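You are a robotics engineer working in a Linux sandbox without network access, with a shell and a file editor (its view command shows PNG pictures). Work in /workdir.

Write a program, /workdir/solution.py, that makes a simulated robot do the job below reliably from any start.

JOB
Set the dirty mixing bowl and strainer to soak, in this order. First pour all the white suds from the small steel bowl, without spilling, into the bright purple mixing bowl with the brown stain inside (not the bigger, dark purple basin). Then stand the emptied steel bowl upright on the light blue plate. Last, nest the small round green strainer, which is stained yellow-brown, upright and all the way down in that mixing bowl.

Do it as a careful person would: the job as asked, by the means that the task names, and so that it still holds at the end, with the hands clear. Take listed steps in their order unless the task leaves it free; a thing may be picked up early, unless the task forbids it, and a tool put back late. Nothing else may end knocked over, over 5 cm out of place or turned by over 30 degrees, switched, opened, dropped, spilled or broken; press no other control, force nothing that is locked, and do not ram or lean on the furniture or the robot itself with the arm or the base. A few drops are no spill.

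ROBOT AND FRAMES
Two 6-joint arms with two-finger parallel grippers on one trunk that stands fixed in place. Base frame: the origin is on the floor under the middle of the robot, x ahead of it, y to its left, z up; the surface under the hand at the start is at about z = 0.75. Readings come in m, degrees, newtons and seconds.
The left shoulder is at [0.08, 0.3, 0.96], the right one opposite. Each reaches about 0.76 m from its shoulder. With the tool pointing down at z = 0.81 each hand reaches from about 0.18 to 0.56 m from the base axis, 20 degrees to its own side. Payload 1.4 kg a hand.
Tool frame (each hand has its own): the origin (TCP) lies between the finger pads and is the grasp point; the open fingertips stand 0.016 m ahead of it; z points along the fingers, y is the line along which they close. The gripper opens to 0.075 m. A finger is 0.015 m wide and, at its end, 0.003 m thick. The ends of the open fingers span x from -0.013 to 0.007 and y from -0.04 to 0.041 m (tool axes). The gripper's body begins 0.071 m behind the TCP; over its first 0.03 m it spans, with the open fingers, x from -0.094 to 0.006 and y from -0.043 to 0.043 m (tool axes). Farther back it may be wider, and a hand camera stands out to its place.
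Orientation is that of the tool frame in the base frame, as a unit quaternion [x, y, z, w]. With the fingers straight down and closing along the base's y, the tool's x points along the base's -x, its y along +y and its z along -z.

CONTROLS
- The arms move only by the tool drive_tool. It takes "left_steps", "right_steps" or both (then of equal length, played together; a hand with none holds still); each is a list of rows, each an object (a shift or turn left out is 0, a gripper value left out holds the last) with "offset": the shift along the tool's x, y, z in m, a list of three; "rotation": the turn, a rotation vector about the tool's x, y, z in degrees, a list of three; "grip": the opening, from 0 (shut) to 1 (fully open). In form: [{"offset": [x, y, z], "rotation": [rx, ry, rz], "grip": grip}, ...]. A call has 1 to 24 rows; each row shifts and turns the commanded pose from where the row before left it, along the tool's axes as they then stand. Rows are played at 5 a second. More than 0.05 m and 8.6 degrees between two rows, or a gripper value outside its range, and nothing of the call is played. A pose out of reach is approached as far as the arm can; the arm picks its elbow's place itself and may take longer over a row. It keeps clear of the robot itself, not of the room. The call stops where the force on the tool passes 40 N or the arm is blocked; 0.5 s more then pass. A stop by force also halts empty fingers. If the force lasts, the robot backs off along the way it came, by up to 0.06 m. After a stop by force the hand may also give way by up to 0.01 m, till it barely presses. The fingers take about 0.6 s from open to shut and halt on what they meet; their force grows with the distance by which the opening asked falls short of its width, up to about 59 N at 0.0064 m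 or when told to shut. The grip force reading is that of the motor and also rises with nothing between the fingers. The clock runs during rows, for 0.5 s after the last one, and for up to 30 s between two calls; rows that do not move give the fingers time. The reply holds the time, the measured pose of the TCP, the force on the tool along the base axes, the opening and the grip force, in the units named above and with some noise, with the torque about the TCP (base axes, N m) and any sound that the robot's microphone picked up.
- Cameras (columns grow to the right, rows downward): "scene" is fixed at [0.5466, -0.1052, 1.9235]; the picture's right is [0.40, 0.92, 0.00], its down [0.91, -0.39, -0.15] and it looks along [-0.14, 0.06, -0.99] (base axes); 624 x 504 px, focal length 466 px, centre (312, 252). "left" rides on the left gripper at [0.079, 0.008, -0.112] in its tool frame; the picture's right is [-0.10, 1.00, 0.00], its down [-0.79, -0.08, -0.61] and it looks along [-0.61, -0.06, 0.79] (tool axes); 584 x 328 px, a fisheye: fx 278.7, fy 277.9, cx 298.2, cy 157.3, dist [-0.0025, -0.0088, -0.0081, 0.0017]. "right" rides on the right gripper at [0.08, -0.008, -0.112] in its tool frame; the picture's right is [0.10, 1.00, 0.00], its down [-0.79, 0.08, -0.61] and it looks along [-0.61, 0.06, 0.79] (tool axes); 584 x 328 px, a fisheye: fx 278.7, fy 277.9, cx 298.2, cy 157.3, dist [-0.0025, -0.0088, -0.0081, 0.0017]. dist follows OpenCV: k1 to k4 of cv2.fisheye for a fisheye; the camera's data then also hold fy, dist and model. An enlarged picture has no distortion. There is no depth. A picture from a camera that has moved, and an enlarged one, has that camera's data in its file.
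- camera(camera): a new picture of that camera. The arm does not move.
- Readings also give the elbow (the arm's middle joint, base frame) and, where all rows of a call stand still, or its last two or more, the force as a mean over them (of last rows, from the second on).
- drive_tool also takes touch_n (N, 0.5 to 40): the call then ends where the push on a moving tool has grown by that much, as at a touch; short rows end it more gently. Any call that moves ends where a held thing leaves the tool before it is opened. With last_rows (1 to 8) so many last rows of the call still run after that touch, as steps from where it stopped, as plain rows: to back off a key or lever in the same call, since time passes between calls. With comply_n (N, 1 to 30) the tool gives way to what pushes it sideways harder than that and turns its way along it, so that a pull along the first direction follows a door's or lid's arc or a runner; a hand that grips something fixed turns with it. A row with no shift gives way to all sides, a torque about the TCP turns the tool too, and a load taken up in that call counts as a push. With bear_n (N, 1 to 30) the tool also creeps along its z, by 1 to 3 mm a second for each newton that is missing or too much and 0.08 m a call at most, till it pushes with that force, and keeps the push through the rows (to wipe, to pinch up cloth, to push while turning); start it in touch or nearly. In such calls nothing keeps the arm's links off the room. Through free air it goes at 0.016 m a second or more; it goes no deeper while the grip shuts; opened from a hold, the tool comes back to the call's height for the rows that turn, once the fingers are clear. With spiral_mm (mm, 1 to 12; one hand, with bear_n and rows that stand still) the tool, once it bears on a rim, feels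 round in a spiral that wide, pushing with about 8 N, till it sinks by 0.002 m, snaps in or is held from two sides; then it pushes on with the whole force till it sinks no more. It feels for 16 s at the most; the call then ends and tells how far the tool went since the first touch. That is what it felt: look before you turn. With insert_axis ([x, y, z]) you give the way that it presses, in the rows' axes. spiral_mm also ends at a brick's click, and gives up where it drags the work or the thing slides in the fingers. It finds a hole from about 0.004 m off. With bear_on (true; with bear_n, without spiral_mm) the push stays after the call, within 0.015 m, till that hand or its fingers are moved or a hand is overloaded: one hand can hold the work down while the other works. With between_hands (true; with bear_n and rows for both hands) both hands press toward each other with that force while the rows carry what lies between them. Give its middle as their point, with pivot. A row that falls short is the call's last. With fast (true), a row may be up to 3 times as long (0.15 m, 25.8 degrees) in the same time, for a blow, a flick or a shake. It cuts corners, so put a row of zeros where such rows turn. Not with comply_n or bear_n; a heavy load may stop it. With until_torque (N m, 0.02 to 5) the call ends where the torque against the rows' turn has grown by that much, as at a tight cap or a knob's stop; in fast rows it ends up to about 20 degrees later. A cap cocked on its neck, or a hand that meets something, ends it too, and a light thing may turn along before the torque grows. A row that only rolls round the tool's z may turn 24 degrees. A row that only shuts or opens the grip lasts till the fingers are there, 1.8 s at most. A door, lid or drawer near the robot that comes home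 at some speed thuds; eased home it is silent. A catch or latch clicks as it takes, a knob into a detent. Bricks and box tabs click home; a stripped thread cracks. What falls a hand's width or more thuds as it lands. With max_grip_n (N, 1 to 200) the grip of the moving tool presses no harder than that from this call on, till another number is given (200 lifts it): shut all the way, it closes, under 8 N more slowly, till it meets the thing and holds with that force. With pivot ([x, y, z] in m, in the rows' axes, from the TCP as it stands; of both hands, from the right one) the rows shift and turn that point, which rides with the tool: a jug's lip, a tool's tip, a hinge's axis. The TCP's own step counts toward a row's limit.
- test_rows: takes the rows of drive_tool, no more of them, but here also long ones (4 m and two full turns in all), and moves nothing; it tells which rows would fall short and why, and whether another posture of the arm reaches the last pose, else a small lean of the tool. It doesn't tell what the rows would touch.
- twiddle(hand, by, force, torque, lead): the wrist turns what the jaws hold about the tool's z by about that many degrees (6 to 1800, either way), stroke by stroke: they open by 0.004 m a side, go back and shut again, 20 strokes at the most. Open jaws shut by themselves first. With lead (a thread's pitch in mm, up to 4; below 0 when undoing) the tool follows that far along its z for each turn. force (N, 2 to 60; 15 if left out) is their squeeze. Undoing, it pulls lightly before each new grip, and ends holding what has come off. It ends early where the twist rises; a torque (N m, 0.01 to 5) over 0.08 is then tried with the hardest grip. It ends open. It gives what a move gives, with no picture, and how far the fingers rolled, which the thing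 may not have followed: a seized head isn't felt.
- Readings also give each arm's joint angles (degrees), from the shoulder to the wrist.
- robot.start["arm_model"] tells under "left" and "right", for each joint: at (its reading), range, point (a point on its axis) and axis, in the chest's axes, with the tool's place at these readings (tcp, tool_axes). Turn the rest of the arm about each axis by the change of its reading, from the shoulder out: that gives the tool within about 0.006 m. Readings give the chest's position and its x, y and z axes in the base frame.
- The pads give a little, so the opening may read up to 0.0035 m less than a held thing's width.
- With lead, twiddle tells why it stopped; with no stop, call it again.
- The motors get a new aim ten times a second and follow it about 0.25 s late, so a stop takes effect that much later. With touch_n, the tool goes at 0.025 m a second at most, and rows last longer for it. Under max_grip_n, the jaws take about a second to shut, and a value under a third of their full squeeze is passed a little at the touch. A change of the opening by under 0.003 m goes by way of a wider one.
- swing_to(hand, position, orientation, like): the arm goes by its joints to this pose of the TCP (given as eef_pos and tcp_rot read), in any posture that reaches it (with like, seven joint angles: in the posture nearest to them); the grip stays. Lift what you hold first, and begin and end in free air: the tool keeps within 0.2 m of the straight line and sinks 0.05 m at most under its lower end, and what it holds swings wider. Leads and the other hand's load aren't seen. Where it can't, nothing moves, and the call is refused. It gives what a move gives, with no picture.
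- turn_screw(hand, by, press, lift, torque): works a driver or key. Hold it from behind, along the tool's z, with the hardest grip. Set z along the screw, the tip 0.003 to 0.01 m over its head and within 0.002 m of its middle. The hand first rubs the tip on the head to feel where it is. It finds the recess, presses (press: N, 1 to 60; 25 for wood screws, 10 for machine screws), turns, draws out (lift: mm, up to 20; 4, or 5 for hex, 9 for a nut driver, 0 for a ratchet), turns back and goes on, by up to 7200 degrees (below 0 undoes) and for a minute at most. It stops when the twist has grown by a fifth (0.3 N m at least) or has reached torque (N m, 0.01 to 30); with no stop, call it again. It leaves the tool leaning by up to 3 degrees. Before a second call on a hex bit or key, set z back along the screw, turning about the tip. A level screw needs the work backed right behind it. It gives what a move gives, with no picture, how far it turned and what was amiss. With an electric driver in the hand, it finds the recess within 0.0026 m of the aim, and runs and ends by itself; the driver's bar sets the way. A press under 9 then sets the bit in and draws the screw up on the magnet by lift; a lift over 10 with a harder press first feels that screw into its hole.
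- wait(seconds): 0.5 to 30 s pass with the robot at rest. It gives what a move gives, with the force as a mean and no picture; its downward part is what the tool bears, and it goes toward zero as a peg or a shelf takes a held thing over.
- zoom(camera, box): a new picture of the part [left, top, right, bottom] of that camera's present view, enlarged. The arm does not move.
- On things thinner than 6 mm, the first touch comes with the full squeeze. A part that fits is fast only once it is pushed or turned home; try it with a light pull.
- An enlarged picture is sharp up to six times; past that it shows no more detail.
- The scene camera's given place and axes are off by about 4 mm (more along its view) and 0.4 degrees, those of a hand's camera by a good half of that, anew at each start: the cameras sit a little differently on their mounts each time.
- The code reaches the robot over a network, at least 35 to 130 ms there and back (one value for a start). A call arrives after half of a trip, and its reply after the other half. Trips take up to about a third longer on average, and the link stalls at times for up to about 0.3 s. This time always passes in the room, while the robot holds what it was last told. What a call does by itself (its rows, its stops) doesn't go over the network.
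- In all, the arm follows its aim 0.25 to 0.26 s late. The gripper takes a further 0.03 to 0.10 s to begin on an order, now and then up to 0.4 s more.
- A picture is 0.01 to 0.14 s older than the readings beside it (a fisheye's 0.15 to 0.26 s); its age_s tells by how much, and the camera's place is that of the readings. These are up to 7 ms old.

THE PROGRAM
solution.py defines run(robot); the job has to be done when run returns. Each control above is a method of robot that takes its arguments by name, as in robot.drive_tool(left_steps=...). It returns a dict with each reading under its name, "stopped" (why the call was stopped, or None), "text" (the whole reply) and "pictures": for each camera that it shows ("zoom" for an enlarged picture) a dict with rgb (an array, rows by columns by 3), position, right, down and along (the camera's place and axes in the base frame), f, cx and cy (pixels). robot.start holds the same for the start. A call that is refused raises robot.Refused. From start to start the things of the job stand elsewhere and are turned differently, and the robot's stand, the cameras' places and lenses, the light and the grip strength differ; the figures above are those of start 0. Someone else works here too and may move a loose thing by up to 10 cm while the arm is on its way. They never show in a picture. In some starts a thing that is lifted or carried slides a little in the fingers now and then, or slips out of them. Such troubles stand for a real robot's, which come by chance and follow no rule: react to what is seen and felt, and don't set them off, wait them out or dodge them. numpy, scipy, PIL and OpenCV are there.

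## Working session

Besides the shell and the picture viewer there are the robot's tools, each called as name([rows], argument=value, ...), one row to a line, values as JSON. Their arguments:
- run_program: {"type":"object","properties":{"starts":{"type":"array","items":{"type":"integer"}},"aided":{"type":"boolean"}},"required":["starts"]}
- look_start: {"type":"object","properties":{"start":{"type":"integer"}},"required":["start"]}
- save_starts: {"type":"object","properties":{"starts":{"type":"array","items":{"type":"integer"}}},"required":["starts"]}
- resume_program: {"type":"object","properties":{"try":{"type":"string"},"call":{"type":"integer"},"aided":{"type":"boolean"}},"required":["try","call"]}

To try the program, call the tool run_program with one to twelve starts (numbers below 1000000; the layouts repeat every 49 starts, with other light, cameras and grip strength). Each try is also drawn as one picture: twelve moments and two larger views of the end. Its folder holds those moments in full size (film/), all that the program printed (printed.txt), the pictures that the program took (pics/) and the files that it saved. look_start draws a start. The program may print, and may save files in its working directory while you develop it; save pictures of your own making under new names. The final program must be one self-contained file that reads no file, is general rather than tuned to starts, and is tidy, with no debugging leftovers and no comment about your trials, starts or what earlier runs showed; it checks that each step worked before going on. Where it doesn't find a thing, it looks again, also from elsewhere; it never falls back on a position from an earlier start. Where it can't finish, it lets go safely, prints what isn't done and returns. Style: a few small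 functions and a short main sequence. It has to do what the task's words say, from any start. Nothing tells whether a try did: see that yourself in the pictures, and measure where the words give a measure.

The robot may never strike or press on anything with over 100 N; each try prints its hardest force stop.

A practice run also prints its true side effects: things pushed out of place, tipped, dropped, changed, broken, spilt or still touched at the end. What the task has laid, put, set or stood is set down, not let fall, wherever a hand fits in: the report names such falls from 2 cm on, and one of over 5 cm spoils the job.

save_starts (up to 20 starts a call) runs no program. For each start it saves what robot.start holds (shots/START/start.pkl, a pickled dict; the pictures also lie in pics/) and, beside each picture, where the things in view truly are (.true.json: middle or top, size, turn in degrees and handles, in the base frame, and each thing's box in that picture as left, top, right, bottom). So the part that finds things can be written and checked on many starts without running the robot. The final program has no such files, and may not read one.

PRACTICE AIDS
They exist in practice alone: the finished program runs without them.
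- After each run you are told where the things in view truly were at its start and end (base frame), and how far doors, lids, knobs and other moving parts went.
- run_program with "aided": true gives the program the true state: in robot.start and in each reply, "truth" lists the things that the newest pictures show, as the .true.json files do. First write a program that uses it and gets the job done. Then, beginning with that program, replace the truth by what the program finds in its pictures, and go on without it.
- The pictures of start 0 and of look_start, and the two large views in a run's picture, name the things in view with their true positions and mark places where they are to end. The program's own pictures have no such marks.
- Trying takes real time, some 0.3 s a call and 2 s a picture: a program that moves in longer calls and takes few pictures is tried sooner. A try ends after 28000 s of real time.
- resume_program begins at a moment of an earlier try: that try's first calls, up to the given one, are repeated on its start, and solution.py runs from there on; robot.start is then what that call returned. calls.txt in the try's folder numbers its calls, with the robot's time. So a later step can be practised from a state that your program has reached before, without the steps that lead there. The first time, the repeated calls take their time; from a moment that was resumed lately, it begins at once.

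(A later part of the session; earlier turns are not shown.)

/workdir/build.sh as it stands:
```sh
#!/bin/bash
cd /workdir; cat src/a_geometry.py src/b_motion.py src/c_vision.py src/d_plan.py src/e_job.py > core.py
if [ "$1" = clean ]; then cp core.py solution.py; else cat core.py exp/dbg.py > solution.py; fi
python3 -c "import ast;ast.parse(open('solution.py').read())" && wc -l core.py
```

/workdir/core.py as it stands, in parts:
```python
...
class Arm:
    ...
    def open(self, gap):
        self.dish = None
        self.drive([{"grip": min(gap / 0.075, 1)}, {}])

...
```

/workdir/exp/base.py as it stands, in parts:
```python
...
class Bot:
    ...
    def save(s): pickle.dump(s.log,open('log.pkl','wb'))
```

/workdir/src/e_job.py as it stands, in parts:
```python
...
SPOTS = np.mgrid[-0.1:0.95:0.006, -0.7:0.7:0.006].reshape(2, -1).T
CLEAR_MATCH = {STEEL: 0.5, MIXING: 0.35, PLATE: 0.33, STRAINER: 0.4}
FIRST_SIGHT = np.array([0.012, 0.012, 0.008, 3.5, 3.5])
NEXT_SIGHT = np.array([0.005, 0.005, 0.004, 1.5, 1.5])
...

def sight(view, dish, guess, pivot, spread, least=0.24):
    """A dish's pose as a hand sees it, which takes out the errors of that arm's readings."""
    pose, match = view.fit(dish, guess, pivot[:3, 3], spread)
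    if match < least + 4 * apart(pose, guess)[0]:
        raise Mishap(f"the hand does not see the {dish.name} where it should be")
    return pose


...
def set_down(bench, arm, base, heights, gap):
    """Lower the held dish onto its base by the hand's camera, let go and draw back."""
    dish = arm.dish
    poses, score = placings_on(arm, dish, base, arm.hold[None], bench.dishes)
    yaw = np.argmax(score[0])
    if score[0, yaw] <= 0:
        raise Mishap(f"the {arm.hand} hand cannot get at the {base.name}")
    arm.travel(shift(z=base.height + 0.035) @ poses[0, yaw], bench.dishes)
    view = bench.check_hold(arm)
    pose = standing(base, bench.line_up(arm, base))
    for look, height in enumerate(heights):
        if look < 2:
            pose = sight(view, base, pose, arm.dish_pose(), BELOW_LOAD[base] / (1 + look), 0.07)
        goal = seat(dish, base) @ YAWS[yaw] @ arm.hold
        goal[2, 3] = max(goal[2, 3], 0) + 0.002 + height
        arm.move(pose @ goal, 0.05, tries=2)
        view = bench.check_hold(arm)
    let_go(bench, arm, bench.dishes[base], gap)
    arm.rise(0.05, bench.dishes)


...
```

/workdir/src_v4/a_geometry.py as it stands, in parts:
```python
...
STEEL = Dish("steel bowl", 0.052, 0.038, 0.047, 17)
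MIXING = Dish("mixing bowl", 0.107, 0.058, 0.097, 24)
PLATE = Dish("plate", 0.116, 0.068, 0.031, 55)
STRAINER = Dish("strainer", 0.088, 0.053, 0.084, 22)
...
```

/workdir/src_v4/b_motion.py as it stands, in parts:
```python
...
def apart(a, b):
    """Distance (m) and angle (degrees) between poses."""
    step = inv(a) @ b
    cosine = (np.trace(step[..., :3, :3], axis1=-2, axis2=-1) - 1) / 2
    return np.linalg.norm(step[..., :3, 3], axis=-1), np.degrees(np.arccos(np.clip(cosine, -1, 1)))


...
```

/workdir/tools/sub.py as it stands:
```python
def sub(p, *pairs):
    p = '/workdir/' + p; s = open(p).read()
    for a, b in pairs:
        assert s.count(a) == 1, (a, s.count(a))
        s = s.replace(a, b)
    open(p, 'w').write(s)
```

```bash
cd /workdir && python3 - <<'E'
import sys; sys.path.insert(0,'tools')
from sub import sub
sub('src/e_job.py',
("CLEAR_MATCH = {STEEL: 0.5, MIXING: 0.35, PLATE: 0.33, STRAINER: 0.4}\n",
 "CLEAR_MATCH = {STEEL: 0.48, MIXING: 0.35, PLATE: 0.33, STRAINER: 0.4}\nCLOSE_MATCH = {STEEL: 0.38, MIXING: 0.07, PLATE: 0.07, STRAINER: 0.24}\n"),
("def sight(view, dish, guess, pivot, spread, least=0.24):","def sight(view, dish, guess, pivot, spread):"),
("if match < least + 4 * apart(pose, guess)[0]:","if match < CLOSE_MATCH[dish] + 4 * apart(pose, guess)[0]:"),
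("BELOW_LOAD[base] / (1 + look), 0.07)","BELOW_LOAD[base] / (1 + look))"),
)
E
./build.sh clean; awk 'length>120' solution.py | wc -l; cat src/a_geometry.py src/b_motion.py
```

```text
858 core.py
0
"""Pour the suds into the mixing bowl, stand the steel bowl on the plate, nest the strainer.

Poses are 4 x 4 matrices in the base frame, often stacked in arrays. A dish's frame lies in the
middle of its rim with z up; a "hold" is the pose of the tool in the frame of the dish it pinches.
"""
from collections import namedtuple
from functools import lru_cache

import cv2
import numpy as np
from scipy.optimize import least_squares
from scipy.spatial.transform import Rotation, Slerp

Dish = namedtuple("Dish", "name radius foot height lean")
STEEL = Dish("steel bowl", 0.052, 0.038, 0.047, 17)
MIXING = Dish("mixing bowl", 0.107, 0.058, 0.097, 24)
PLATE = Dish("plate", 0.116, 0.068, 0.031, 55)
STRAINER = Dish("strainer", 0.088, 0.053, 0.084, 22)

COUNTER = 0.75
OPENING = 0.045
SIDE = {"left": 1, "right": -1}
X, Y, Z = range(3)
RING = np.array([(np.cos(a), np.sin(a), 0) for a in np.radians(np.arange(0, 360, 6))])
inv = np.linalg.inv


# ---------------------------------------------------------------- the arm's geometry

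UPPER_ARM, FOREARM, FOREARM_CRANK = 0.264, 0.2522, 13.76
HOME = np.array([0, 27, 93, 60, 0, 0])  # the posture in which the fingertips' place reads true
JOINT_LOW = np.array([-140, -88, 14, -88, -80, -118])
JOINT_HIGH = np.array([140, 118, 175, 88, 80, 118])
BEAM_MIDDLE, BEAM_HALF = np.array([0.06, 0, 0.86]), np.array([0.12, 0.42, 0.035])


def shift(x=0.0, y=0.0, z=0.0):
    offset = np.stack(np.broadcast_arrays(x, y, z), -1)
    pose = np.tile(np.eye(4), offset.shape[:-1] + (1, 1))
    pose[..., :3, 3] = offset
    return pose


def turn(axis, degrees):
    angle, i, j = np.radians(degrees), (axis + 1) % 3, (axis + 2) % 3
    pose = np.tile(np.eye(4), np.shape(angle) + (1, 1))
    pose[..., i, i] = pose[..., j, j] = np.cos(angle)
    pose[..., j, i], pose[..., i, j] = np.sin(angle), -np.sin(angle)
    return pose


def carried(pose, points):
    """The points (n x 3), given in the frames `pose`, in the outer frame."""
    return points @ np.swapaxes(pose[..., :3, :3], -1, -2) + pose[..., None, :3, 3]


def hand_balls(gap):
    """Balls (x, y, z, radius in the tool frame) that cover the fingers, gripper and camera."""
    finger = [(0, .002, .011, .006), (-.006, .005, -.004, .009), (-.008, .008, -.024, .013),
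              (-.035, .008, -.038, .012), (-.002, .016, -.045, .014), (0, .026, -.061, .014),
              (-.035, .026, -.062, .014), (-.07, .026, -.063, .014)]
    body = [(x, y, -.085, .024) for x in (-.015, -.075) for y in (-.03, .03)]
    body += [(-.044, 0, -.12, .036), (-.044, 0, -.17, .048), (.04, 0, -.122, .012), (.087, 0, -.122, .025)]
    return np.array([(x, s * (y + gap / 2), z, r) for s in (1, -1) for x, y, z, r in finger] + body)


def dish_balls(dish):
    """Points on the rim, the wall and the foot of a dish, as balls in its frame."""
    return np.array([(r * x, r * y, z, 0) for x, y, _ in RING[::5]
                     for r, z in ((dish.radius, 0), ((dish.radius + dish.foot) / 2, -dish.height / 2),
                                  (dish.foot, -dish.height))])


def clearance(pose, balls, dishes, counter=True):
    """Least distance of the balls, riding on the poses, from the beam, dishes and counter."""
    points = carried(pose, balls[:, :3])
    outside = np.abs(points - BEAM_MIDDLE) - BEAM_HALF
    distance = np.linalg.norm(np.maximum(outside, 0), axis=-1) + np.minimum(outside.max(-1), 0)
    height = points[..., 2] - COUNTER
    if counter:
        distance = np.minimum(distance, height)
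    for dish, place in dishes.items():
        out = np.hypot(points[..., 0] - place[0], points[..., 1] - place[1]) - dish.foot
        flare = dish.radius - dish.foot
        along = np.clip((out * flare + height * dish.height) / (flare**2 + dish.height**2), 0, 1)
        distance = np.minimum(distance, np.hypot(out - along * flare, height - along * dish.height))
    return (distance - balls[:, 3]).min(-1)


class Linkage:
    """An arm's joints, of which the wrist's three may truly be some degrees off their readings."""

    def __init__(self, hand, wrist_errors=(0, 0, 0)):
        self.hand, self.errors = hand, np.r_[0, 0, 0, wrist_errors]
        self.shoulder = shift(0.06, 0.3 * SIDE[hand], 0.96)
        self.wrist_to_tool = shift(0.1663, 0, -0.044) @ turn(Y, 90)
        self.shoulder[:3, 3] += (self.tool_pose(HOME - self.errors) - self.tool_pose(HOME))[:3, 3]

    def tool_pose(self, joints):
        swivel, lift, elbow, pitch, yaw, roll = np.moveaxis(joints + self.errors, -1, 0)
        return (self.shoulder @ turn(Z, swivel) @ shift(0.02) @ turn(Y, lift) @ shift(z=UPPER_ARM)
                @ turn(Y, elbow - 90) @ shift(0.245, 0, 0.06) @ turn(Y, pitch) @ shift(0.074)
                @ turn(Z, yaw) @ turn(X, roll) @ self.wrist_to_tool)

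    def joints_for(self, pose):
        """Joint readings for tool poses, and how many metres of reach are to spare."""
        wrist = inv(self.shoulder) @ pose @ inv(self.wrist_to_tool)
        swivel = np.degrees(np.arctan2(wrist[..., 1, 3], wrist[..., 0, 3]))
        wrist = turn(Z, -swivel) @ wrist
        slope = np.arctan2(-wrist[..., 2, 0], wrist[..., 0, 0])
        yaw = np.arcsin(np.clip(wrist[..., 1, 0], -1, 1))
        roll = np.arctan2(-wrist[..., 1, 2], wrist[..., 1, 1])
        out = wrist[..., 0, 3] - 0.02 - 0.074 * np.cos(slope)
        up = wrist[..., 2, 3] + 0.074 * np.sin(slope)
        span = np.hypot(out, up)
        bend = np.arccos(np.clip((span**2 - UPPER_ARM**2 - FOREARM**2) / (2 * UPPER_ARM * FOREARM), -1, 1))
        lift = np.arctan2(out, up) - np.arctan2(FOREARM * np.sin(bend), UPPER_ARM + FOREARM * np.cos(bend))
        lift, elbow = np.degrees(lift), np.degrees(bend) + FOREARM_CRANK
        pitch = np.degrees(slope) - lift - elbow + 90
        joints = np.stack([swivel, lift, elbow, pitch, np.degrees(yaw), np.degrees(roll)], -1)
        return joints - self.errors, UPPER_ARM + FOREARM - span

    def spare_reach(self, pose):
        return self.joints_for(pose)[1]

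    def same_joints(self, other, pose):
        """This linkage's tool poses at the joint readings that give the other one these poses."""
        joints = other.joints_for(pose)[0]
        return self.tool_pose(joints) @ inv(other.tool_pose(joints)) @ pose

    def arm_room(self, pose, reach=0.02):
        """How far poses are from the arm's limits and from itself: 0 at a limit, 1 with ample room."""
        joints, spare = self.joints_for(pose)
        to_limit = np.minimum(joints - JOINT_LOW, JOINT_HIGH - joints).min(-1)
        upper_arm = self.shoulder @ turn(Z, joints[..., 0]) @ shift(0.02) @ turn(Y, joints[..., 1])
        balls = hand_balls(OPENING)[[0, 7, 8, 15, -1]]
        points = carried(inv(upper_arm) @ pose, balls[:, :3])
        points[..., 2] -= np.clip(points[..., 2], 0, UPPER_ARM)
        to_upper_arm = (np.linalg.norm(points, axis=-1) - balls[:, 3]).min(-1) - 0.045
        return np.minimum.reduce([np.where(spare > 0, to_limit / 12, 0), spare / reach, to_upper_arm / 0.02])

    def room(self, pose, dishes, reach=0.02):
        """Like arm_room, but the hand behind its fingertips must also keep clear of things."""
        balls = hand_balls(OPENING)
        return np.minimum(self.arm_room(pose, reach), clearance(pose, balls[balls[:, 2] < -0.03], dishes) / 0.022)


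# ---------------------------------------------------------------- moving the arms

class Mishap(Exception):
    """A step did not go as it should."""


def apart(a, b):
    """Distance (m) and angle (degrees) between poses."""
    step = inv(a) @ b
    cosine = (np.trace(step[..., :3, :3], axis1=-2, axis2=-1) - 1) / 2
    return np.linalg.norm(step[..., :3, 3], axis=-1), np.degrees(np.arccos(np.clip(cosine, -1, 1)))


def paced(path, speed, spin):
    """Poses, one for each row, that ease along a path at up to `speed` m/s or `spin` degrees/s."""
    length, angle = apart(path[:-1], path[1:])
    effort = np.r_[0, np.cumsum(5 * np.maximum(length / speed, angle / spin) + 1e-6)]
    time = np.linspace(0, 1, int(1.4 * effort[-1]) + 3)
    eased = np.clip(time - 0.4 * np.sin(2 * np.pi * time) / (2 * np.pi), 0, 1) * effort[-1]
    poses = shift(*(np.interp(eased, effort, path[:, axis, 3]) for axis in range(3)))
    poses[:, :3, :3] = Slerp(effort, Rotation.from_matrix(path[:, :3, :3]))(eased).as_matrix()
    return poses


def levelled(poses, hold):
    """The tool poses, turned just enough to keep the held dish upright."""
    up = (poses @ inv(hold))[..., :3, 2].reshape(-1, 3)
    righting = Rotation.from_quat(np.c_[up[:, 1], -up[:, 0], 0 * up[:, 0], 1 + up[:, 2]]).as_matrix()
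    poses = poses.copy()
    poses[..., :3, :3] = righting.reshape(poses.shape[:-2] + (3, 3)) @ poses[..., :3, :3]
    return poses


class Arm:
    """One arm, with the dish that it holds and how."""

    def __init__(self, robot, hand):
        self.robot, self.hand = robot, hand
        self.nominal = self.linkage = Linkage(hand)
        self.dish, self.hold = None, None
        self.sightings, self.offset = [], np.eye(4)
        self.read(robot.start)

    def read(self, reply):
        self.reading = shift(*reply[f"{self.hand}_eef_pos"])
        self.reading[:3, :3] = Rotation.from_quat(reply[f"{self.hand}_tcp_rot"]).as_matrix()
        self.pose = self.linkage.same_joints(self.nominal, self.reading)
        self.gap = reply[f"{self.hand}_finger_gap"]

    def calibrate(self, seen, known):
        """Learn the wrist's errors and the arm's offset from a standing dish; return its pose as now seen."""
        from_hand = inv(self.pose) @ seen
        self.sightings.append((self.reading, from_hand, known))
        readings, all_from_hand, all_known = map(np.array, zip(*self.sightings))

        def misfit(errors):
            off = Linkage(self.hand, errors).same_joints(self.nominal, readings) @ all_from_hand - all_known
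            return np.r_[errors / 5, np.degrees(off[:, :2, 2]).ravel(), off[:, 2, 3] / 0.004]

        self.linkage = Linkage(self.hand, least_squares(misfit, np.zeros(3), loss="soft_l1").x)
        self.pose = self.linkage.same_joints(self.nominal, self.reading)
        self.offset = shift(*(self.pose @ from_hand - known)[:3, 3])
        return self.pose @ from_hand

    def rows_through(self, poses):
        readings = self.nominal.same_joints(self.linkage, poses)
        return [{"offset": step[:3, 3].tolist(),
                 "rotation": Rotation.from_matrix(step[:3, :3]).as_rotvec(degrees=True).tolist()}
                for step in inv(readings[:-1]) @ readings[1:]]

    def dish_pose(self):
        return self.pose @ inv(self.hold)

    def drive(self, rows):
        reply = self.robot.drive_tool(**{f"{self.hand}_steps": rows})
        self.read(reply)
        if self.dish and self.gap < 0.0007:
            name, self.dish = self.dish.name, None
            raise Mishap(f"the {name} is not in the {self.hand} hand")
        if reply["stopped"]:
            raise Mishap(f"the {self.hand} arm was stopped: {reply['stopped']}")

    def open(self, gap):
        self.dish = None
        self.drive([{"grip": min(gap / 0.075, 1)}, {}])

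    def shut(self, dish, hold):
        self.dish, self.hold = dish, hold
        self.drive([{"grip": 0}, {}])

    def follow(self, path, speed=0.2, spin=40):
        poses = paced(np.array([self.pose, *path]), speed, spin)
        for first in range(0, len(poses) - 1, 23):
            part = poses[first:first + 24]
            self.drive(self.rows_through(part) + [{}])
            distance, angle = apart(self.pose, part[-1])
            if distance > 0.04 or angle > 15:
                raise Mishap(f"the {self.hand} arm fell short of its way")

    def move(self, goal, speed=0.06, tries=3):
        """Go straight to a pose, slowly near full stretch, and make up for what the soft joints fall short."""
        speed = min(speed, 0.01 + 0.5 * max(self.linkage.spare_reach(goal), 0))
        for _ in range(tries):
            self.follow([goal], speed)
            distance, angle = apart(self.pose, goal)
            if distance < 0.0025 and angle < 2:
                break

    def reaches(self, path):
        poses = np.array([self.pose, *path])
        poses = poses[np.linspace(0, len(path), min(len(poses), 25)).round().astype(int)]
        reply = self.robot.test_rows(**{f"{self.hand}_steps": self.rows_through(poses)})
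        return "fall short" not in reply["text"]

    def follow_one_of(self, paths, *pace):
        """Follow the first of the paths that the robot allows."""
        self.follow(next((path for path in paths if self.reaches(path)), paths[0]), *pace)

    def room_along(self, paths, dishes, counter=True, reach=0.02):
        """How much room the arm, the hand and its load have at each pose of the paths."""
        balls = hand_balls(self.gap)
        if self.dish:
            load = dish_balls(self.dish)
            balls = np.vstack([balls, np.c_[carried(inv(self.hold), load[:, :3]), load[:, 3]]])
        return np.minimum(self.linkage.arm_room(paths, reach), clearance(paths, balls, dishes, counter) / 0.025)

    def routes(self, goal, dishes, level=False):
        """Paths by the joints to a pose, more or less arched to clear the dishes: the roomiest first."""
        start, end = self.linkage.joints_for(np.array([self.pose, goal]))[0]
        part = np.linspace(0, 1, 41)[:, None]
        arch = np.sin(np.pi * part) ** 0.7 * [0, -1, 0, 0, 0, 0]
        paths = self.linkage.tool_pose([start + part * (end - start) + k * arch for k in (0, 4, 8, 14, 22, 32)])
        if level:
            paths[:, :-1] = levelled(paths[:, :-1], self.hold)
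        free = self.room_along(paths, dishes)
        score = np.minimum(free[:, 2:-2], 1).min(-1) + np.minimum(free, 1.5).mean(-1) - 0.02 * np.arange(6)
        return paths[np.argsort(-score)]

    def travel(self, goal, dishes):
        self.follow_one_of(self.routes(goal, dishes))

    def rise(self, height, dishes):
        """Go up, leaning away from what is in the way; with a load straight at first, so as not to drag it."""
        leans = np.array([(0, 0)] + [(r * x, r * y) for r in (0.3, 0.6, 1.5) for x, y, _ in RING[::5]])
        up = np.linspace(0, height, 7)[1:]
        aside = np.maximum(up - 0.017, 0) if self.dish else up
        paths = shift(leans[:, :1] * aside, leans[:, 1:] * aside, up) @ self.pose
        free = np.minimum(self.room_along(paths[:, 2:], dishes, counter=False, reach=0.008), 1)
        score = free.mean(-1) + free.min(-1) - 0.2 * np.hypot(*leans.T)
        self.follow_one_of(paths[np.argsort(-score)], 0.07)
```

```bash
cd /workdir && cat src/d_plan.py; cat tools/ends.py
```

```text
# ---------------------------------------------------------------- choosing holds and poses

YAWS, FINE_YAWS = turn(Z, np.arange(0, 360, 10)), turn(Z, np.arange(0, 360, 3))
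PINCH_DEPTH = {STEEL: 0.015, STRAINER: 0.005}
PINCH_SLANTS = {STEEL: (32, 22, 38), STRAINER: (15, 0, 30)}
POUR_TILTS = np.linspace(0, 100, 21)
HAND_OVER = shift(0.45, 0, 0.97)
AMPLE = 0.8


def without(dishes, *left_out):
    return {dish: place for dish, place in dishes.items() if dish not in left_out}


def standing(dish, place):
    return shift(place[0], place[1], COUNTER + dish.height)


def merit(score):
    """A room score, where room beyond what is ample counts for little."""
    return np.minimum(score, AMPLE) + 0.06 * np.minimum(score, 3)


def holds_for(dish, arm):
    """Ways to pinch a dish's wall, with the fingers slanted along it, and a penalty for each."""
    wall = shift(dish.radius - 0.002) @ turn(Y, 180 + dish.lean) @ shift(z=PINCH_DEPTH[dish])
    holds = [wall @ turn(Z, 90 * side * SIDE[arm.hand]) @ turn(Y, -slant)
             for side in (1, -1) for slant in PINCH_SLANTS[dish]]
    crosswise = 0.25 if dish is STEEL else 0
    return np.array(holds), np.array([0, 0.08, 0.12] * 2) + np.repeat([0, crosswise], 3)


def seat(dish, base):
    """Where a dish rests, in the frame of the one that it goes on or into."""
    return shift(z=0.004 + dish.height - base.height)


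def placings(arm, target, holds, others, hover):
    """Tool poses (holds x yaws) that bring a dish down to a target from `hover` above, and their merits."""
    poses = target @ YAWS @ holds[:, None]
    steps = np.array([poses, poses @ shift(z=-0.05), shift(z=hover) @ poses])
    return poses, merit(arm.linkage.room(steps, others).min(0)) + 0.03 * np.minimum(arm.linkage.arm_room(poses), 3)


def placings_on(arm, dish, base, holds, dishes):
    target = standing(base, dishes[base]) @ seat(dish, base)
    return placings(arm, target, holds, without(dishes, dish, base), base.height + 0.03)


def pours(arm, holds, dishes, tilts):
    """Paths (ways x tilts) that tip the steel bowl about its lip, and their merits (holds x ways)."""
    lips = np.array([180, 150, 210, 120, 240])
    height = MIXING.height + np.interp(tilts, [0, 25, 60, 90], [0.078, 0.06, 0.03, 0.022])
    tipping = shift(-0.008, 0, COUNTER + height) @ turn(Y, tilts) @ shift(-STEEL.radius)
    paths = shift(*dishes[MIXING]) @ YAWS[:, None, None] @ tipping @ turn(Z, lips)[:, None]
    score = arm.linkage.room(paths @ holds[:, None, None, None], without(dishes, STEEL), reach=0.035).min(-1)
    return paths.reshape(-1, len(tilts), 4, 4), (merit(score) - 0.001 * np.abs(lips - 180)).reshape(len(holds), -1)


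def hooking(grasp, hold):
    """The sidestep that puts the upper finger on the rim, so that a flat pinch cannot squeeze the dish out."""
    return shift(y=0.02 * (hold[..., 2, 1] - grasp[..., 2, 1]))


def grasps(arms, dish, dishes, purpose, tips):
    """The best ways to take a standing dish for a purpose: arm, hold, and tool pose in the dish's frame.

    To reach farther, the hand may come in flatter than the wall, by `tips` degrees: shutting then
    tips the dish up. The dish's place is only roughly known as yet, so this takes spare room.
    """
    options = []
    for arm in arms:
        holds, penalty = holds_for(dish, arm)
        flatter = shift(dish.radius) @ turn(Y, tips) @ shift(-dish.radius)
        grasp = FINE_YAWS[:, None] @ flatter @ holds[:, None, None] @ shift(z=0.0001 * tips)
        hooked = grasp @ hooking(grasp, holds[:, None, None])
        steps = standing(dish, dishes[dish]) @ np.array([grasp, grasp @ shift(z=-0.06), hooked])
        free = np.minimum(arm.linkage.room(steps, without(dishes, dish)).min(0),
                          arm.linkage.spare_reach(arm.offset @ steps[0]) / 0.03)
        if free.max() > 0:
            now, later = merit(free - 0.4) - 0.006 * tips, purpose(arm, holds)[:, None, None]
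            score = np.minimum(now, later) + 0.3 * (now + later) - penalty[:, None, None]
            options += [(score[i], arm, holds[i[0]], grasp[i]) for i in zip(*np.nonzero((free > 0) & (later > 0)))]
    return [option[1:] for option in sorted(options, key=lambda option: -option[0])[:100]]


def meeting(giver, taker, dishes):
    """The steel bowl's pose between the hands, and the taker's hold on the opposite wall."""
    holds, penalty = holds_for(STEEL, taker)
    bowls = HAND_OVER @ YAWS
    free = np.minimum(giver.linkage.arm_room(bowls @ giver.hold),
                      taker.linkage.arm_room(bowls @ turn(Z, 180) @ holds[:, None]))
    later = placings_on(taker, STEEL, PLATE, holds, dishes)[1].max(-1)
    score = np.minimum(merit(free), later[:, None]) + 0.05 * free - penalty[:, None]
    which, yaw = np.unravel_index(np.argmax(score), score.shape)
    return bowls[yaw], holds[which]
"""ends.py batch : contact sheet of the last moment of each try"""
import sys, glob, numpy as np
from PIL import Image, ImageDraw
runs = sorted(glob.glob(f'/workdir/runs/{sys.argv[1]}_*'))
S = Image.new('RGB', (4 * 400, -(-len(runs) // 4) * 323))
for k, r in enumerate(runs):
    im = Image.open(sorted(glob.glob(r + '/film/*.png'))[-1]).convert('RGB').resize((400, 323), Image.LANCZOS)
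    ImageDraw.Draw(im).text((4, 4), r.split('/')[-1], fill=(255, 0, 0)); S.paste(im, (k % 4 * 400, k // 4 * 323))
S.save('/workdir/view/ends.png')
```

run_program(starts=[3079,3128,3177,3054,3075,3083,3038,3039,3040,3041,3042,3043])

```text
start 3079: the program ran to its end; ended at 137 s after 105 calls; force stops 0; side effects: none; picture: runs/039_start3079/film.png
truly, at the start (base frame, m): sauce bowl middle [0.135, -0.476, 0.774], turned -122.0 degrees; mixing bowl middle [0.292, -0.292, 0.799], turned 144.0 degrees; deep plate middle [0.522, -0.088, 0.765], turned -33.0 degrees; deep strainer middle [0.573, -0.389, 0.792], turned -135.0 degrees; purple bowl top [0.292, -0.292, 0.754], turned 144.0 degrees
truly, at the end (base frame, m): sauce bowl middle [0.516, -0.09, 0.777], turned 168.0 degrees; mixing bowl middle [0.291, -0.292, 0.799], turned 144.0 degrees; deep plate middle [0.522, -0.088, 0.765], turned -33.0 degrees; deep strainer middle [0.291, -0.292, 0.796], turned -80.0 degrees; purple bowl top [0.291, -0.292, 0.754], turned 144.0 degrees
Done.

start 3128: the program ran to its end; ended at 178 s after 132 calls; force stops 0; side effects: none; picture: runs/039_start3128/film.png
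truly, at the start (base frame, m): sauce bowl middle [0.135, -0.476, 0.774], turned -122.0 degrees; mixing bowl middle [0.292, -0.292, 0.799], turned 144.0 degrees; deep plate middle [0.522, -0.088, 0.765], turned -33.0 degrees; deep strainer middle [0.573, -0.389, 0.792], turned -135.0 degrees; purple bowl top [0.292, -0.292, 0.754], turned 144.0 degrees
truly, at the end (base frame, m): sauce bowl middle [0.51, -0.089, 0.777], turned -158.0 degrees; mixing bowl middle [0.29, -0.292, 0.799], turned 144.0 degrees; deep plate middle [0.522, -0.088, 0.765], turned -33.0 degrees; deep strainer middle [0.29, -0.291, 0.796], turned -81.0 degrees; purple bowl top [0.29, -0.292, 0.754], turned 144.0 degrees
Mishap: the strainer has been moved
Done.

start 3177: the program ran to its end; ended at 149 s after 114 calls; force stops 0; side effects: none; picture: runs/039_start3177/film.png
truly, at the start (base frame, m): sauce bowl middle [0.135, -0.476, 0.774], turned -122.0 degrees; mixing bowl middle [0.292, -0.292, 0.799], turned 144.0 degrees; deep plate middle [0.522, -0.088, 0.765], turned -33.0 degrees; deep strainer middle [0.573, -0.389, 0.792], turned -135.0 degrees; purple bowl top [0.292, -0.292, 0.754], turned 144.0 degrees
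truly, at the end (base frame, m): sauce bowl middle [0.516, -0.094, 0.777], turned -174.0 degrees; mixing bowl middle [0.291, -0.292, 0.799], turned 144.0 degrees; deep plate middle [0.522, -0.088, 0.765], turned -33.0 degrees; deep strainer middle [0.291, -0.292, 0.796], turned -81.0 degrees; purple bowl top [0.291, -0.292, 0.754], turned 144.0 degrees
Done.

start 3054: the program ran to its end; ended at 157 s after 122 calls; force stops 0; side effects: none; picture: runs/039_start3054/film.png
truly, at the start (base frame, m): sauce bowl middle [0.438, 0.021, 0.773], turned -45.0 degrees; mixing bowl middle [0.293, 0.254, 0.799], turned -47.0 degrees; deep plate middle [0.058, 0.512, 0.765], turned 179.0 degrees; deep strainer middle [0.503, 0.465, 0.792], turned 146.0 degrees; purple bowl top [0.293, 0.254, 0.754], turned -47.0 degrees; scouring pad middle [0.636, 0.643, 0.761]
truly, at the end (base frame, m): sauce bowl middle [0.056, 0.507, 0.777], turned 35.0 degrees; mixing bowl middle [0.293, 0.254, 0.799], turned -47.0 degrees; deep plate middle [0.058, 0.512, 0.765], turned 179.0 degrees; deep strainer middle [0.293, 0.254, 0.796], turned 85.0 degrees; purple bowl top [0.293, 0.254, 0.754], turned -47.0 degrees
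Mishap: the strainer has been moved
Done.

start 3075: the program ran to its end; ended at 134 s after 106 calls; force stops 0; side effects: none; picture: runs/039_start3075/film.png
truly, at the start (base frame, m): sauce bowl middle [0.451, 0.03, 0.773], turned -62.0 degrees; mixing bowl middle [0.308, 0.247, 0.799], turned 142.0 degrees; deep plate middle [0.103, 0.504, 0.765], turned 154.0 degrees; deep strainer middle [0.496, 0.51, 0.792], turned 50.0 degrees; purple bowl top [0.308, 0.247, 0.754], turned 142.0 degrees; scouring pad middle [0.671, 0.608, 0.761]
truly, at the end (base frame, m): sauce bowl middle [0.101, 0.507, 0.777], turned 36.0 degrees; mixing bowl middle [0.308, 0.248, 0.799], turned 143.0 degrees; deep plate middle [0.103, 0.504, 0.765], turned 154.0 degrees; deep strainer middle [0.308, 0.249, 0.796], turned -13.0 degrees; purple bowl top [0.308, 0.248, 0.754], turned 143.0 degrees
Done.

start 3083: the program ran to its end; ended at 140 s after 109 calls; force stops 0; side effects: none; picture: runs/039_start3083/film.png
truly, at the start (base frame, m): sauce bowl middle [0.485, 0.086, 0.773], turned 85.0 degrees; mixing bowl middle [0.296, 0.262, 0.799], turned -16.0 degrees; deep plate middle [0.091, 0.493, 0.765], turned -58.0 degrees; deep strainer middle [0.535, 0.501, 0.792], turned -128.0 degrees; purple bowl top [0.296, 0.262, 0.754], turned -16.0 degrees; scouring pad middle [0.636, 0.643, 0.761]
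truly, at the end (base frame, m): sauce bowl middle [0.097, 0.49, 0.777], turned 178.0 degrees; mixing bowl middle [0.296, 0.262, 0.799], turned -17.0 degrees; deep plate middle [0.091, 0.493, 0.765], turned -58.0 degrees; deep strainer middle [0.295, 0.262, 0.796], turned 163.0 degrees; purple bowl top [0.296, 0.262, 0.754], turned -17.0 degrees
Done.

start 3038: the program ran to its end; ended at 168 s after 132 calls; force stops 0; side effects: none; picture: runs/039_start3038/film.png
truly, at the start (base frame, m): sauce bowl middle [0.506, -0.24, 0.773], turned -48.0 degrees; mixing bowl middle [0.459, -0.01, 0.799], turned 101.0 degrees; deep plate middle [0.387, 0.318, 0.765], turned 80.0 degrees; deep strainer middle [0.726, -0.035, 0.792], turned 109.0 degrees; purple bowl top [0.459, -0.01, 0.754], turned 101.0 degrees; rinsing basin middle [0.425, 0.655, 0.803], turned -90.0 degrees
truly, at the end (base frame, m): sauce bowl middle [0.385, 0.324, 0.777], turned -41.0 degrees; mixing bowl middle [0.456, -0.012, 0.799], turned 101.0 degrees; deep plate middle [0.387, 0.318, 0.765], turned 80.0 degrees; deep strainer middle [0.455, -0.012, 0.796], turned 127.0 degrees; purple bowl top [0.456, -0.012, 0.754], turned 101.0 degrees
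Done.

start 3039: the program ran to its end; ended at 162 s after 125 calls; force stops 0; side effects: none; picture: runs/039_start3039/film.png
truly, at the start (base frame, m): sauce bowl middle [0.472, -0.248, 0.773], turned 25.0 degrees; mixing bowl middle [0.449, -0.028, 0.799], turned -10.0 degrees; deep plate middle [0.438, 0.346, 0.765], turned -25.0 degrees; deep strainer middle [0.68, 0.08, 0.792], turned -90.0 degrees; purple bowl top [0.449, -0.028, 0.754], turned -10.0 degrees; rinsing basin middle [0.425, 0.655, 0.803], turned -90.0 degrees
truly, at the end (base frame, m): sauce bowl middle [0.439, 0.358, 0.777], turned 49.0 degrees; mixing bowl middle [0.448, -0.027, 0.799], turned -10.0 degrees; deep plate middle [0.438, 0.346, 0.765], turned -25.0 degrees; deep strainer middle [0.448, -0.027, 0.796], turned -142.0 degrees; purple bowl top [0.448, -0.027, 0.754], turned -10.0 degrees
Done.

start 3040: the program ran to its end; ended at 188 s after 146 calls; force stops 0; side effects: none; picture: runs/039_start3040/film.png
truly, at the start (base frame, m): sauce bowl middle [0.461, -0.277, 0.773], turned 66.0 degrees; mixing bowl middle [0.484, -0.034, 0.799], turned 91.0 degrees; deep plate middle [0.496, 0.279, 0.765], turned -109.0 degrees; deep strainer middle [0.722, -0.001, 0.792], turned 71.0 degrees; purple bowl top [0.484, -0.034, 0.754], turned 91.0 degrees; rinsing basin middle [0.425, 0.655, 0.803], turned -90.0 degrees
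truly, at the end (base frame, m): sauce bowl middle [0.498, 0.288, 0.777], turned 108.0 degrees; mixing bowl middle [0.481, -0.033, 0.799], turned 91.0 degrees; deep plate middle [0.496, 0.279, 0.765], turned -109.0 degrees; deep strainer middle [0.481, -0.033, 0.796], turned 67.0 degrees; purple bowl top [0.481, -0.033, 0.754], turned 91.0 degrees; rinsing basin middle [0.425, 0.655, 0.803], turned -90.0 degrees
Mishap: the strainer has been moved
Done.

start 3041: the program ran to its end; ended at 163 s after 134 calls; force stops 0; side effects: none; picture: runs/039_start3041/film.png
truly, at the start (base frame, m): sauce bowl middle [0.433, -0.281, 0.773], turned -154.0 degrees; mixing bowl middle [0.446, -0.07, 0.799], turned -92.0 degrees; deep plate middle [0.409, 0.237, 0.765], turned 22.0 degrees; deep strainer middle [0.716, -0.029, 0.792], turned -53.0 degrees; purple bowl top [0.446, -0.07, 0.754], turned -92.0 degrees; rinsing basin middle [0.425, 0.605, 0.803], turned -90.0 degrees
truly, at the end (base frame, m): sauce bowl middle [0.408, 0.234, 0.777], turned -155.0 degrees; mixing bowl middle [0.445, -0.072, 0.799], turned -93.0 degrees; deep plate middle [0.409, 0.237, 0.765], turned 23.0 degrees; deep strainer middle [0.444, -0.072, 0.796], turned -92.0 degrees; purple bowl top [0.445, -0.072, 0.754], turned -93.0 degrees; rinsing basin middle [0.425, 0.605, 0.803], turned -90.0 degrees
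Done.

start 3042: the program ran to its end; ended at 195 s after 154 calls; force stops 0; side effects: spilled 56 ml or g; something was spilt; picture: runs/039_start3042/film.png
truly, at the start (base frame, m): sauce bowl middle [0.406, -0.268, 0.773], turned -111.0 degrees; mixing bowl middle [0.452, -0.036, 0.799], turned 168.0 degrees; deep plate middle [0.393, 0.319, 0.765], turned -171.0 degrees; deep strainer middle [0.7, 0.0, 0.792], turned -95.0 degrees; purple bowl top [0.452, -0.036, 0.754], turned 168.0 degrees; rinsing basin middle [0.425, 0.655, 0.803], turned -90.0 degrees
truly, at the end (base frame, m): sauce bowl middle [0.395, 0.323, 0.777], turned -49.0 degrees; mixing bowl middle [0.45, -0.037, 0.799], turned 169.0 degrees; deep plate middle [0.393, 0.319, 0.765], turned -171.0 degrees; deep strainer middle [0.45, -0.038, 0.796], turned -123.0 degrees; purple bowl top [0.45, -0.037, 0.754], turned 169.0 degrees
Mishap: the steel bowl is not in the right hand
Done.

start 3043: the program ran to its end; ended at 187 s after 142 calls; force stops 0; side effects: none; picture: runs/039_start3043/film.png
truly, at the start (base frame, m): sauce bowl middle [0.425, -0.187, 0.773], turned -59.0 degrees; mixing bowl middle [0.457, 0.008, 0.799], turned -91.0 degrees; deep plate middle [0.447, 0.275, 0.765], turned 4.0 degrees; deep strainer middle [0.754, 0.014, 0.792], turned -145.0 degrees; purple bowl top [0.457, 0.008, 0.754], turned -91.0 degrees; rinsing basin middle [0.475, 0.705, 0.803], turned -90.0 degrees
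truly, at the end (base frame, m): sauce bowl middle [0.443, 0.274, 0.777], turned -47.0 degrees; mixing bowl middle [0.458, 0.013, 0.799], turned -90.0 degrees; deep plate middle [0.447, 0.275, 0.765], turned 4.0 degrees; deep strainer middle [0.458, 0.013, 0.796], turned -136.0 degrees; purple bowl top [0.458, 0.013, 0.754], turned -90.0 degrees
Mishap: the strainer is farther off than it seemed
Done.
```

View /workdir/runs/039_start3042/film.png

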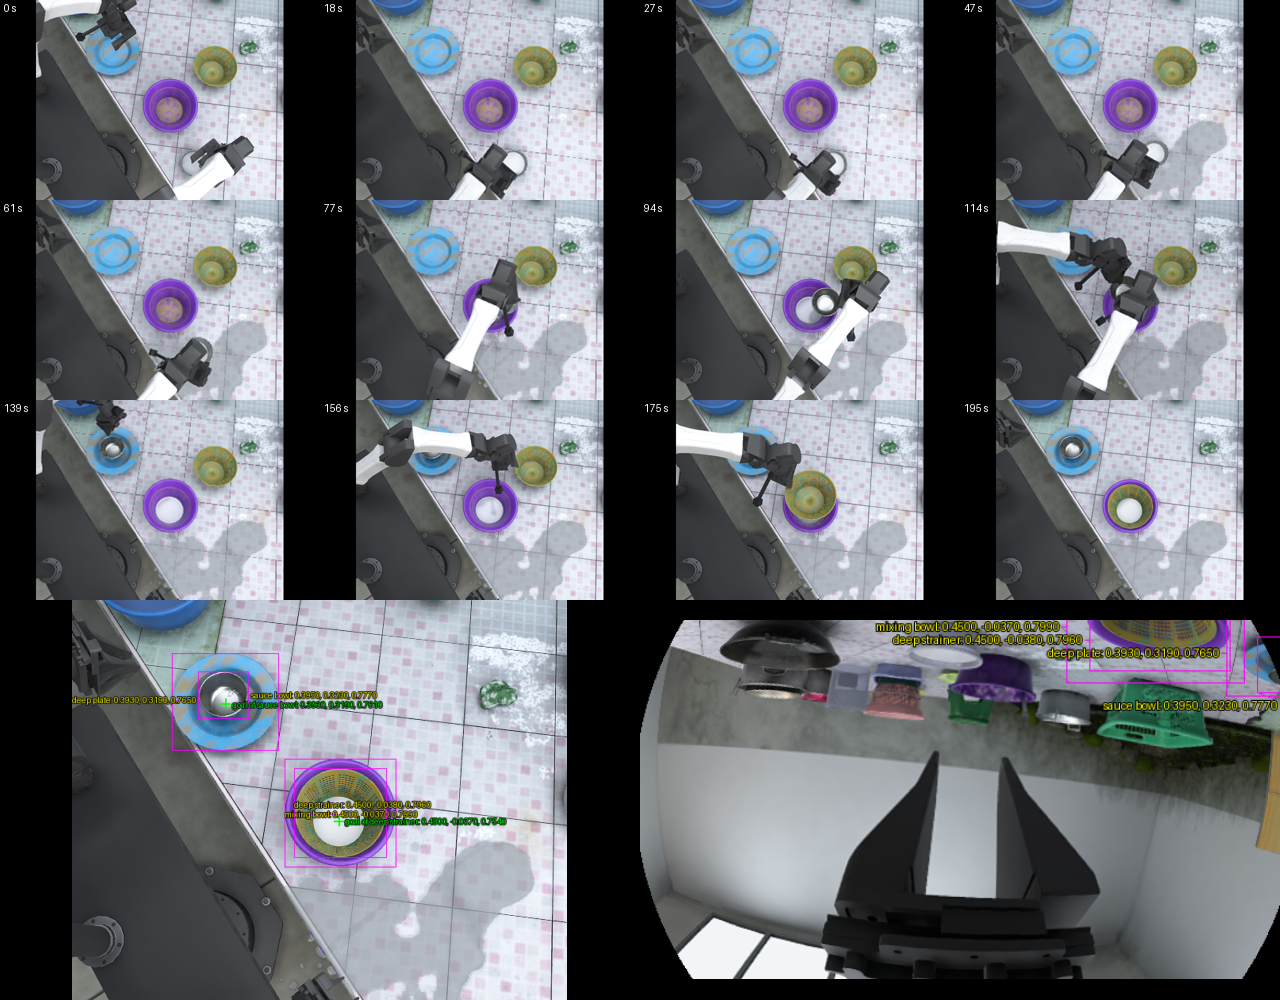

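```bash
cd /workdir/runs/039_start3042 && ls . film pics | head -120; cut -c1-220 calls.txt | head -70
```

```text
.:
calls.txt
film
film.png
pics
printed.txt
solution.py

film:
00_0s.png
01_18s.png
02_27s.png
03_47s.png
04_61s.png
05_77s.png
06_94s.png
07_114s.png
08_139s.png
09_156s.png
10_175s.png
11_195s.png

pics:
000_left.json
000_left.png
000_right.json
000_right.png
000_scene.json
000_scene.png
011_scene.json
011_scene.png
016_scene.json
016_scene.png
017_right.json
017_right.png
020_scene.json
020_scene.png
021_right.json
021_right.png
023_right.json
023_right.png
029_right.json
029_right.png
041_scene.json
041_scene.png
046_scene.json
046_scene.png
047_right.json
047_right.png
049_scene.json
049_scene.png
050_right.json
050_right.png
053_right.json
053_right.png
059_right.json
059_right.png
063_right.json
063_right.png
068_right.json
068_right.png
069_scene.json
069_scene.png
072_right.json
072_right.png
073_scene.json
073_scene.png
080_right.json
080_right.png
085_scene.json
085_scene.png
088_scene.json
088_scene.png
091_right.json
091_right.png
096_left.json
096_left.png
099_left.json
099_left.png
101_left.json
101_left.png
109_left.json
109_left.png
113_left.json
113_left.png
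114_scene.json
114_scene.png
117_left.json
117_left.png
121_left.json
121_left.png
124_left.json
124_left.png
132_scene.json
132_scene.png
133_scene.json
133_scene.png
137_scene.json
137_scene.png
138_left.json
138_left.png
140_scene.json
140_scene.png
141_left.json
141_left.png
145_left.json
145_left.png
151_left.json
151_left.png
154_left.json
154_left.png
158_left.json
158_left.png
159_scene.json
159_scene.png
162_left.json
162_left.png
164_left.json
164_left.png
166_left.json
1 0.9 s test_rows
2 3.0 s drive_tool
3 3.1 s test_rows
4 5.3 s drive_tool
5 5.3 s test_rows
6 8.7 s drive_tool
7 8.8 s test_rows
8 12.1 s drive_tool
9 12.2 s camera
10 13.2 s test_rows
11 14.3 s drive_tool
12 18.1 s drive_tool
13 18.2 s camera
14 18.7 s camera
15 20.8 s drive_tool
16 21.9 s drive_tool
17 22.0 s camera
18 22.5 s camera
19 24.6 s drive_tool
20 24.6 s camera
21 25.9 s drive_tool
22 27.3 s drive_tool
23 27.3 s test_rows
24 29.3 s drive_tool
25 29.4 s camera
26 29.6 s test_rows
27 32.2 s drive_tool
28 33.4 s drive_tool
29 33.4 s test_rows
30 35.4 s drive_tool
31 35.5 s test_rows
32 37.6 s drive_tool
33 37.6 s test_rows
34 41.4 s drive_tool
35 41.5 s camera
36 42.3 s test_rows
37 43.5 s drive_tool
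38 46.9 s drive_tool
39 47.0 s camera
40 47.4 s camera
41 49.7 s drive_tool
42 49.7 s camera
43 50.2 s camera
44 52.3 s drive_tool
45 53.4 s drive_tool
46 53.5 s camera
47 54.8 s drive_tool
48 56.1 s drive_tool
49 56.2 s test_rows
50 58.2 s drive_tool
51 58.3 s camera
52 58.4 s test_rows
53 61.2 s drive_tool
54 61.3 s camera
55 61.5 s test_rows
56 66.9 s drive_tool
57 68.7 s drive_tool
58 68.7 s camera
59 68.9 s camera
60 69.5 s test_rows
61 71.0 s drive_tool
62 71.1 s camera
63 71.3 s camera
64 77.0 s drive_tool
65 78.8 s drive_tool
66 83.8 s drive_tool
67 86.3 s wait
68 86.4 s camera
69 91.0 s drive_tool
70 91.1 s test_rows
```

```bash
cd /workdir && python3 - <<'E'
from PIL import Image
r='runs/039_start3042/pics/'
n=['021_right','023_right','029_right','047_right','059_right','063_right']
S=Image.new('RGB',(584*2,328*3))
for k,x in enumerate(n): S.paste(Image.open(r+x+'.png').convert('RGB'),(k%2*584,k//2*328))
S.save('view/a.png')
E
```

```text
(no output)
```

View /workdir/view/a.png

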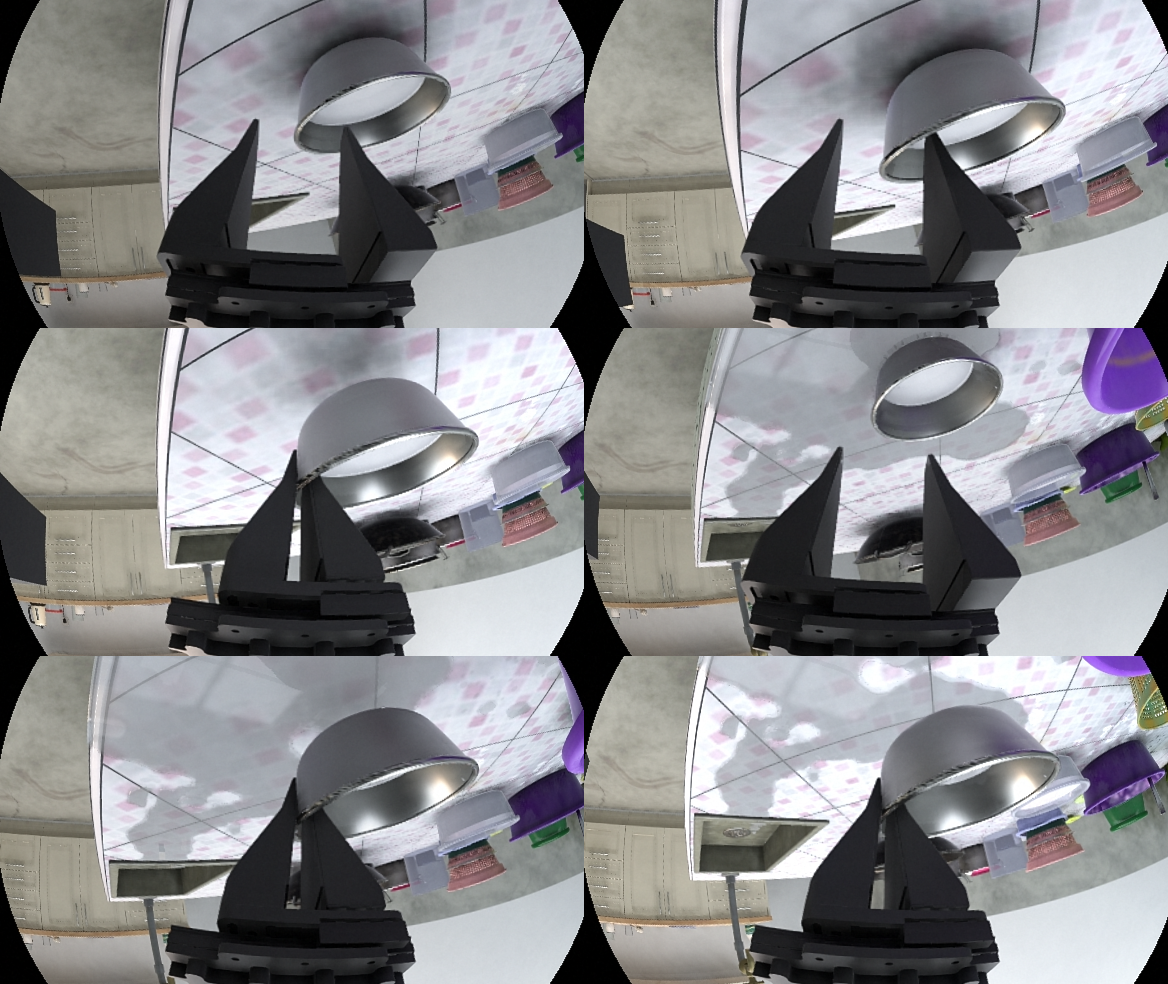

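```bash
cd /workdir && cp solution.py solution_v6_clean.py && cp -r src src_v6 && ./build.sh
```

```text
858 core.py
```

run_program(starts=[3042], aided=true)

```text
start 3042: the program ran to its end; ended at 162 s after 126 calls; force stops 0; side effects: none; picture: runs/040_start3042/film.png
truly, at the start (base frame, m): sauce bowl middle [0.406, -0.268, 0.773], turned -111.0 degrees; mixing bowl middle [0.452, -0.036, 0.799], turned 168.0 degrees; deep plate middle [0.393, 0.319, 0.765], turned -171.0 degrees; deep strainer middle [0.7, 0.0, 0.792], turned -95.0 degrees; purple bowl top [0.452, -0.036, 0.754], turned 168.0 degrees; rinsing basin middle [0.425, 0.655, 0.803], turned -90.0 degrees
truly, at the end (base frame, m): sauce bowl middle [0.393, 0.324, 0.777], turned -96.0 degrees; mixing bowl middle [0.449, -0.033, 0.799], turned 168.0 degrees; deep plate middle [0.393, 0.319, 0.765], turned -171.0 degrees; deep strainer middle [0.449, -0.034, 0.796], turned -128.0 degrees; purple bowl top [0.449, -0.033, 0.754], turned 168.0 degrees
[162] Done.
```

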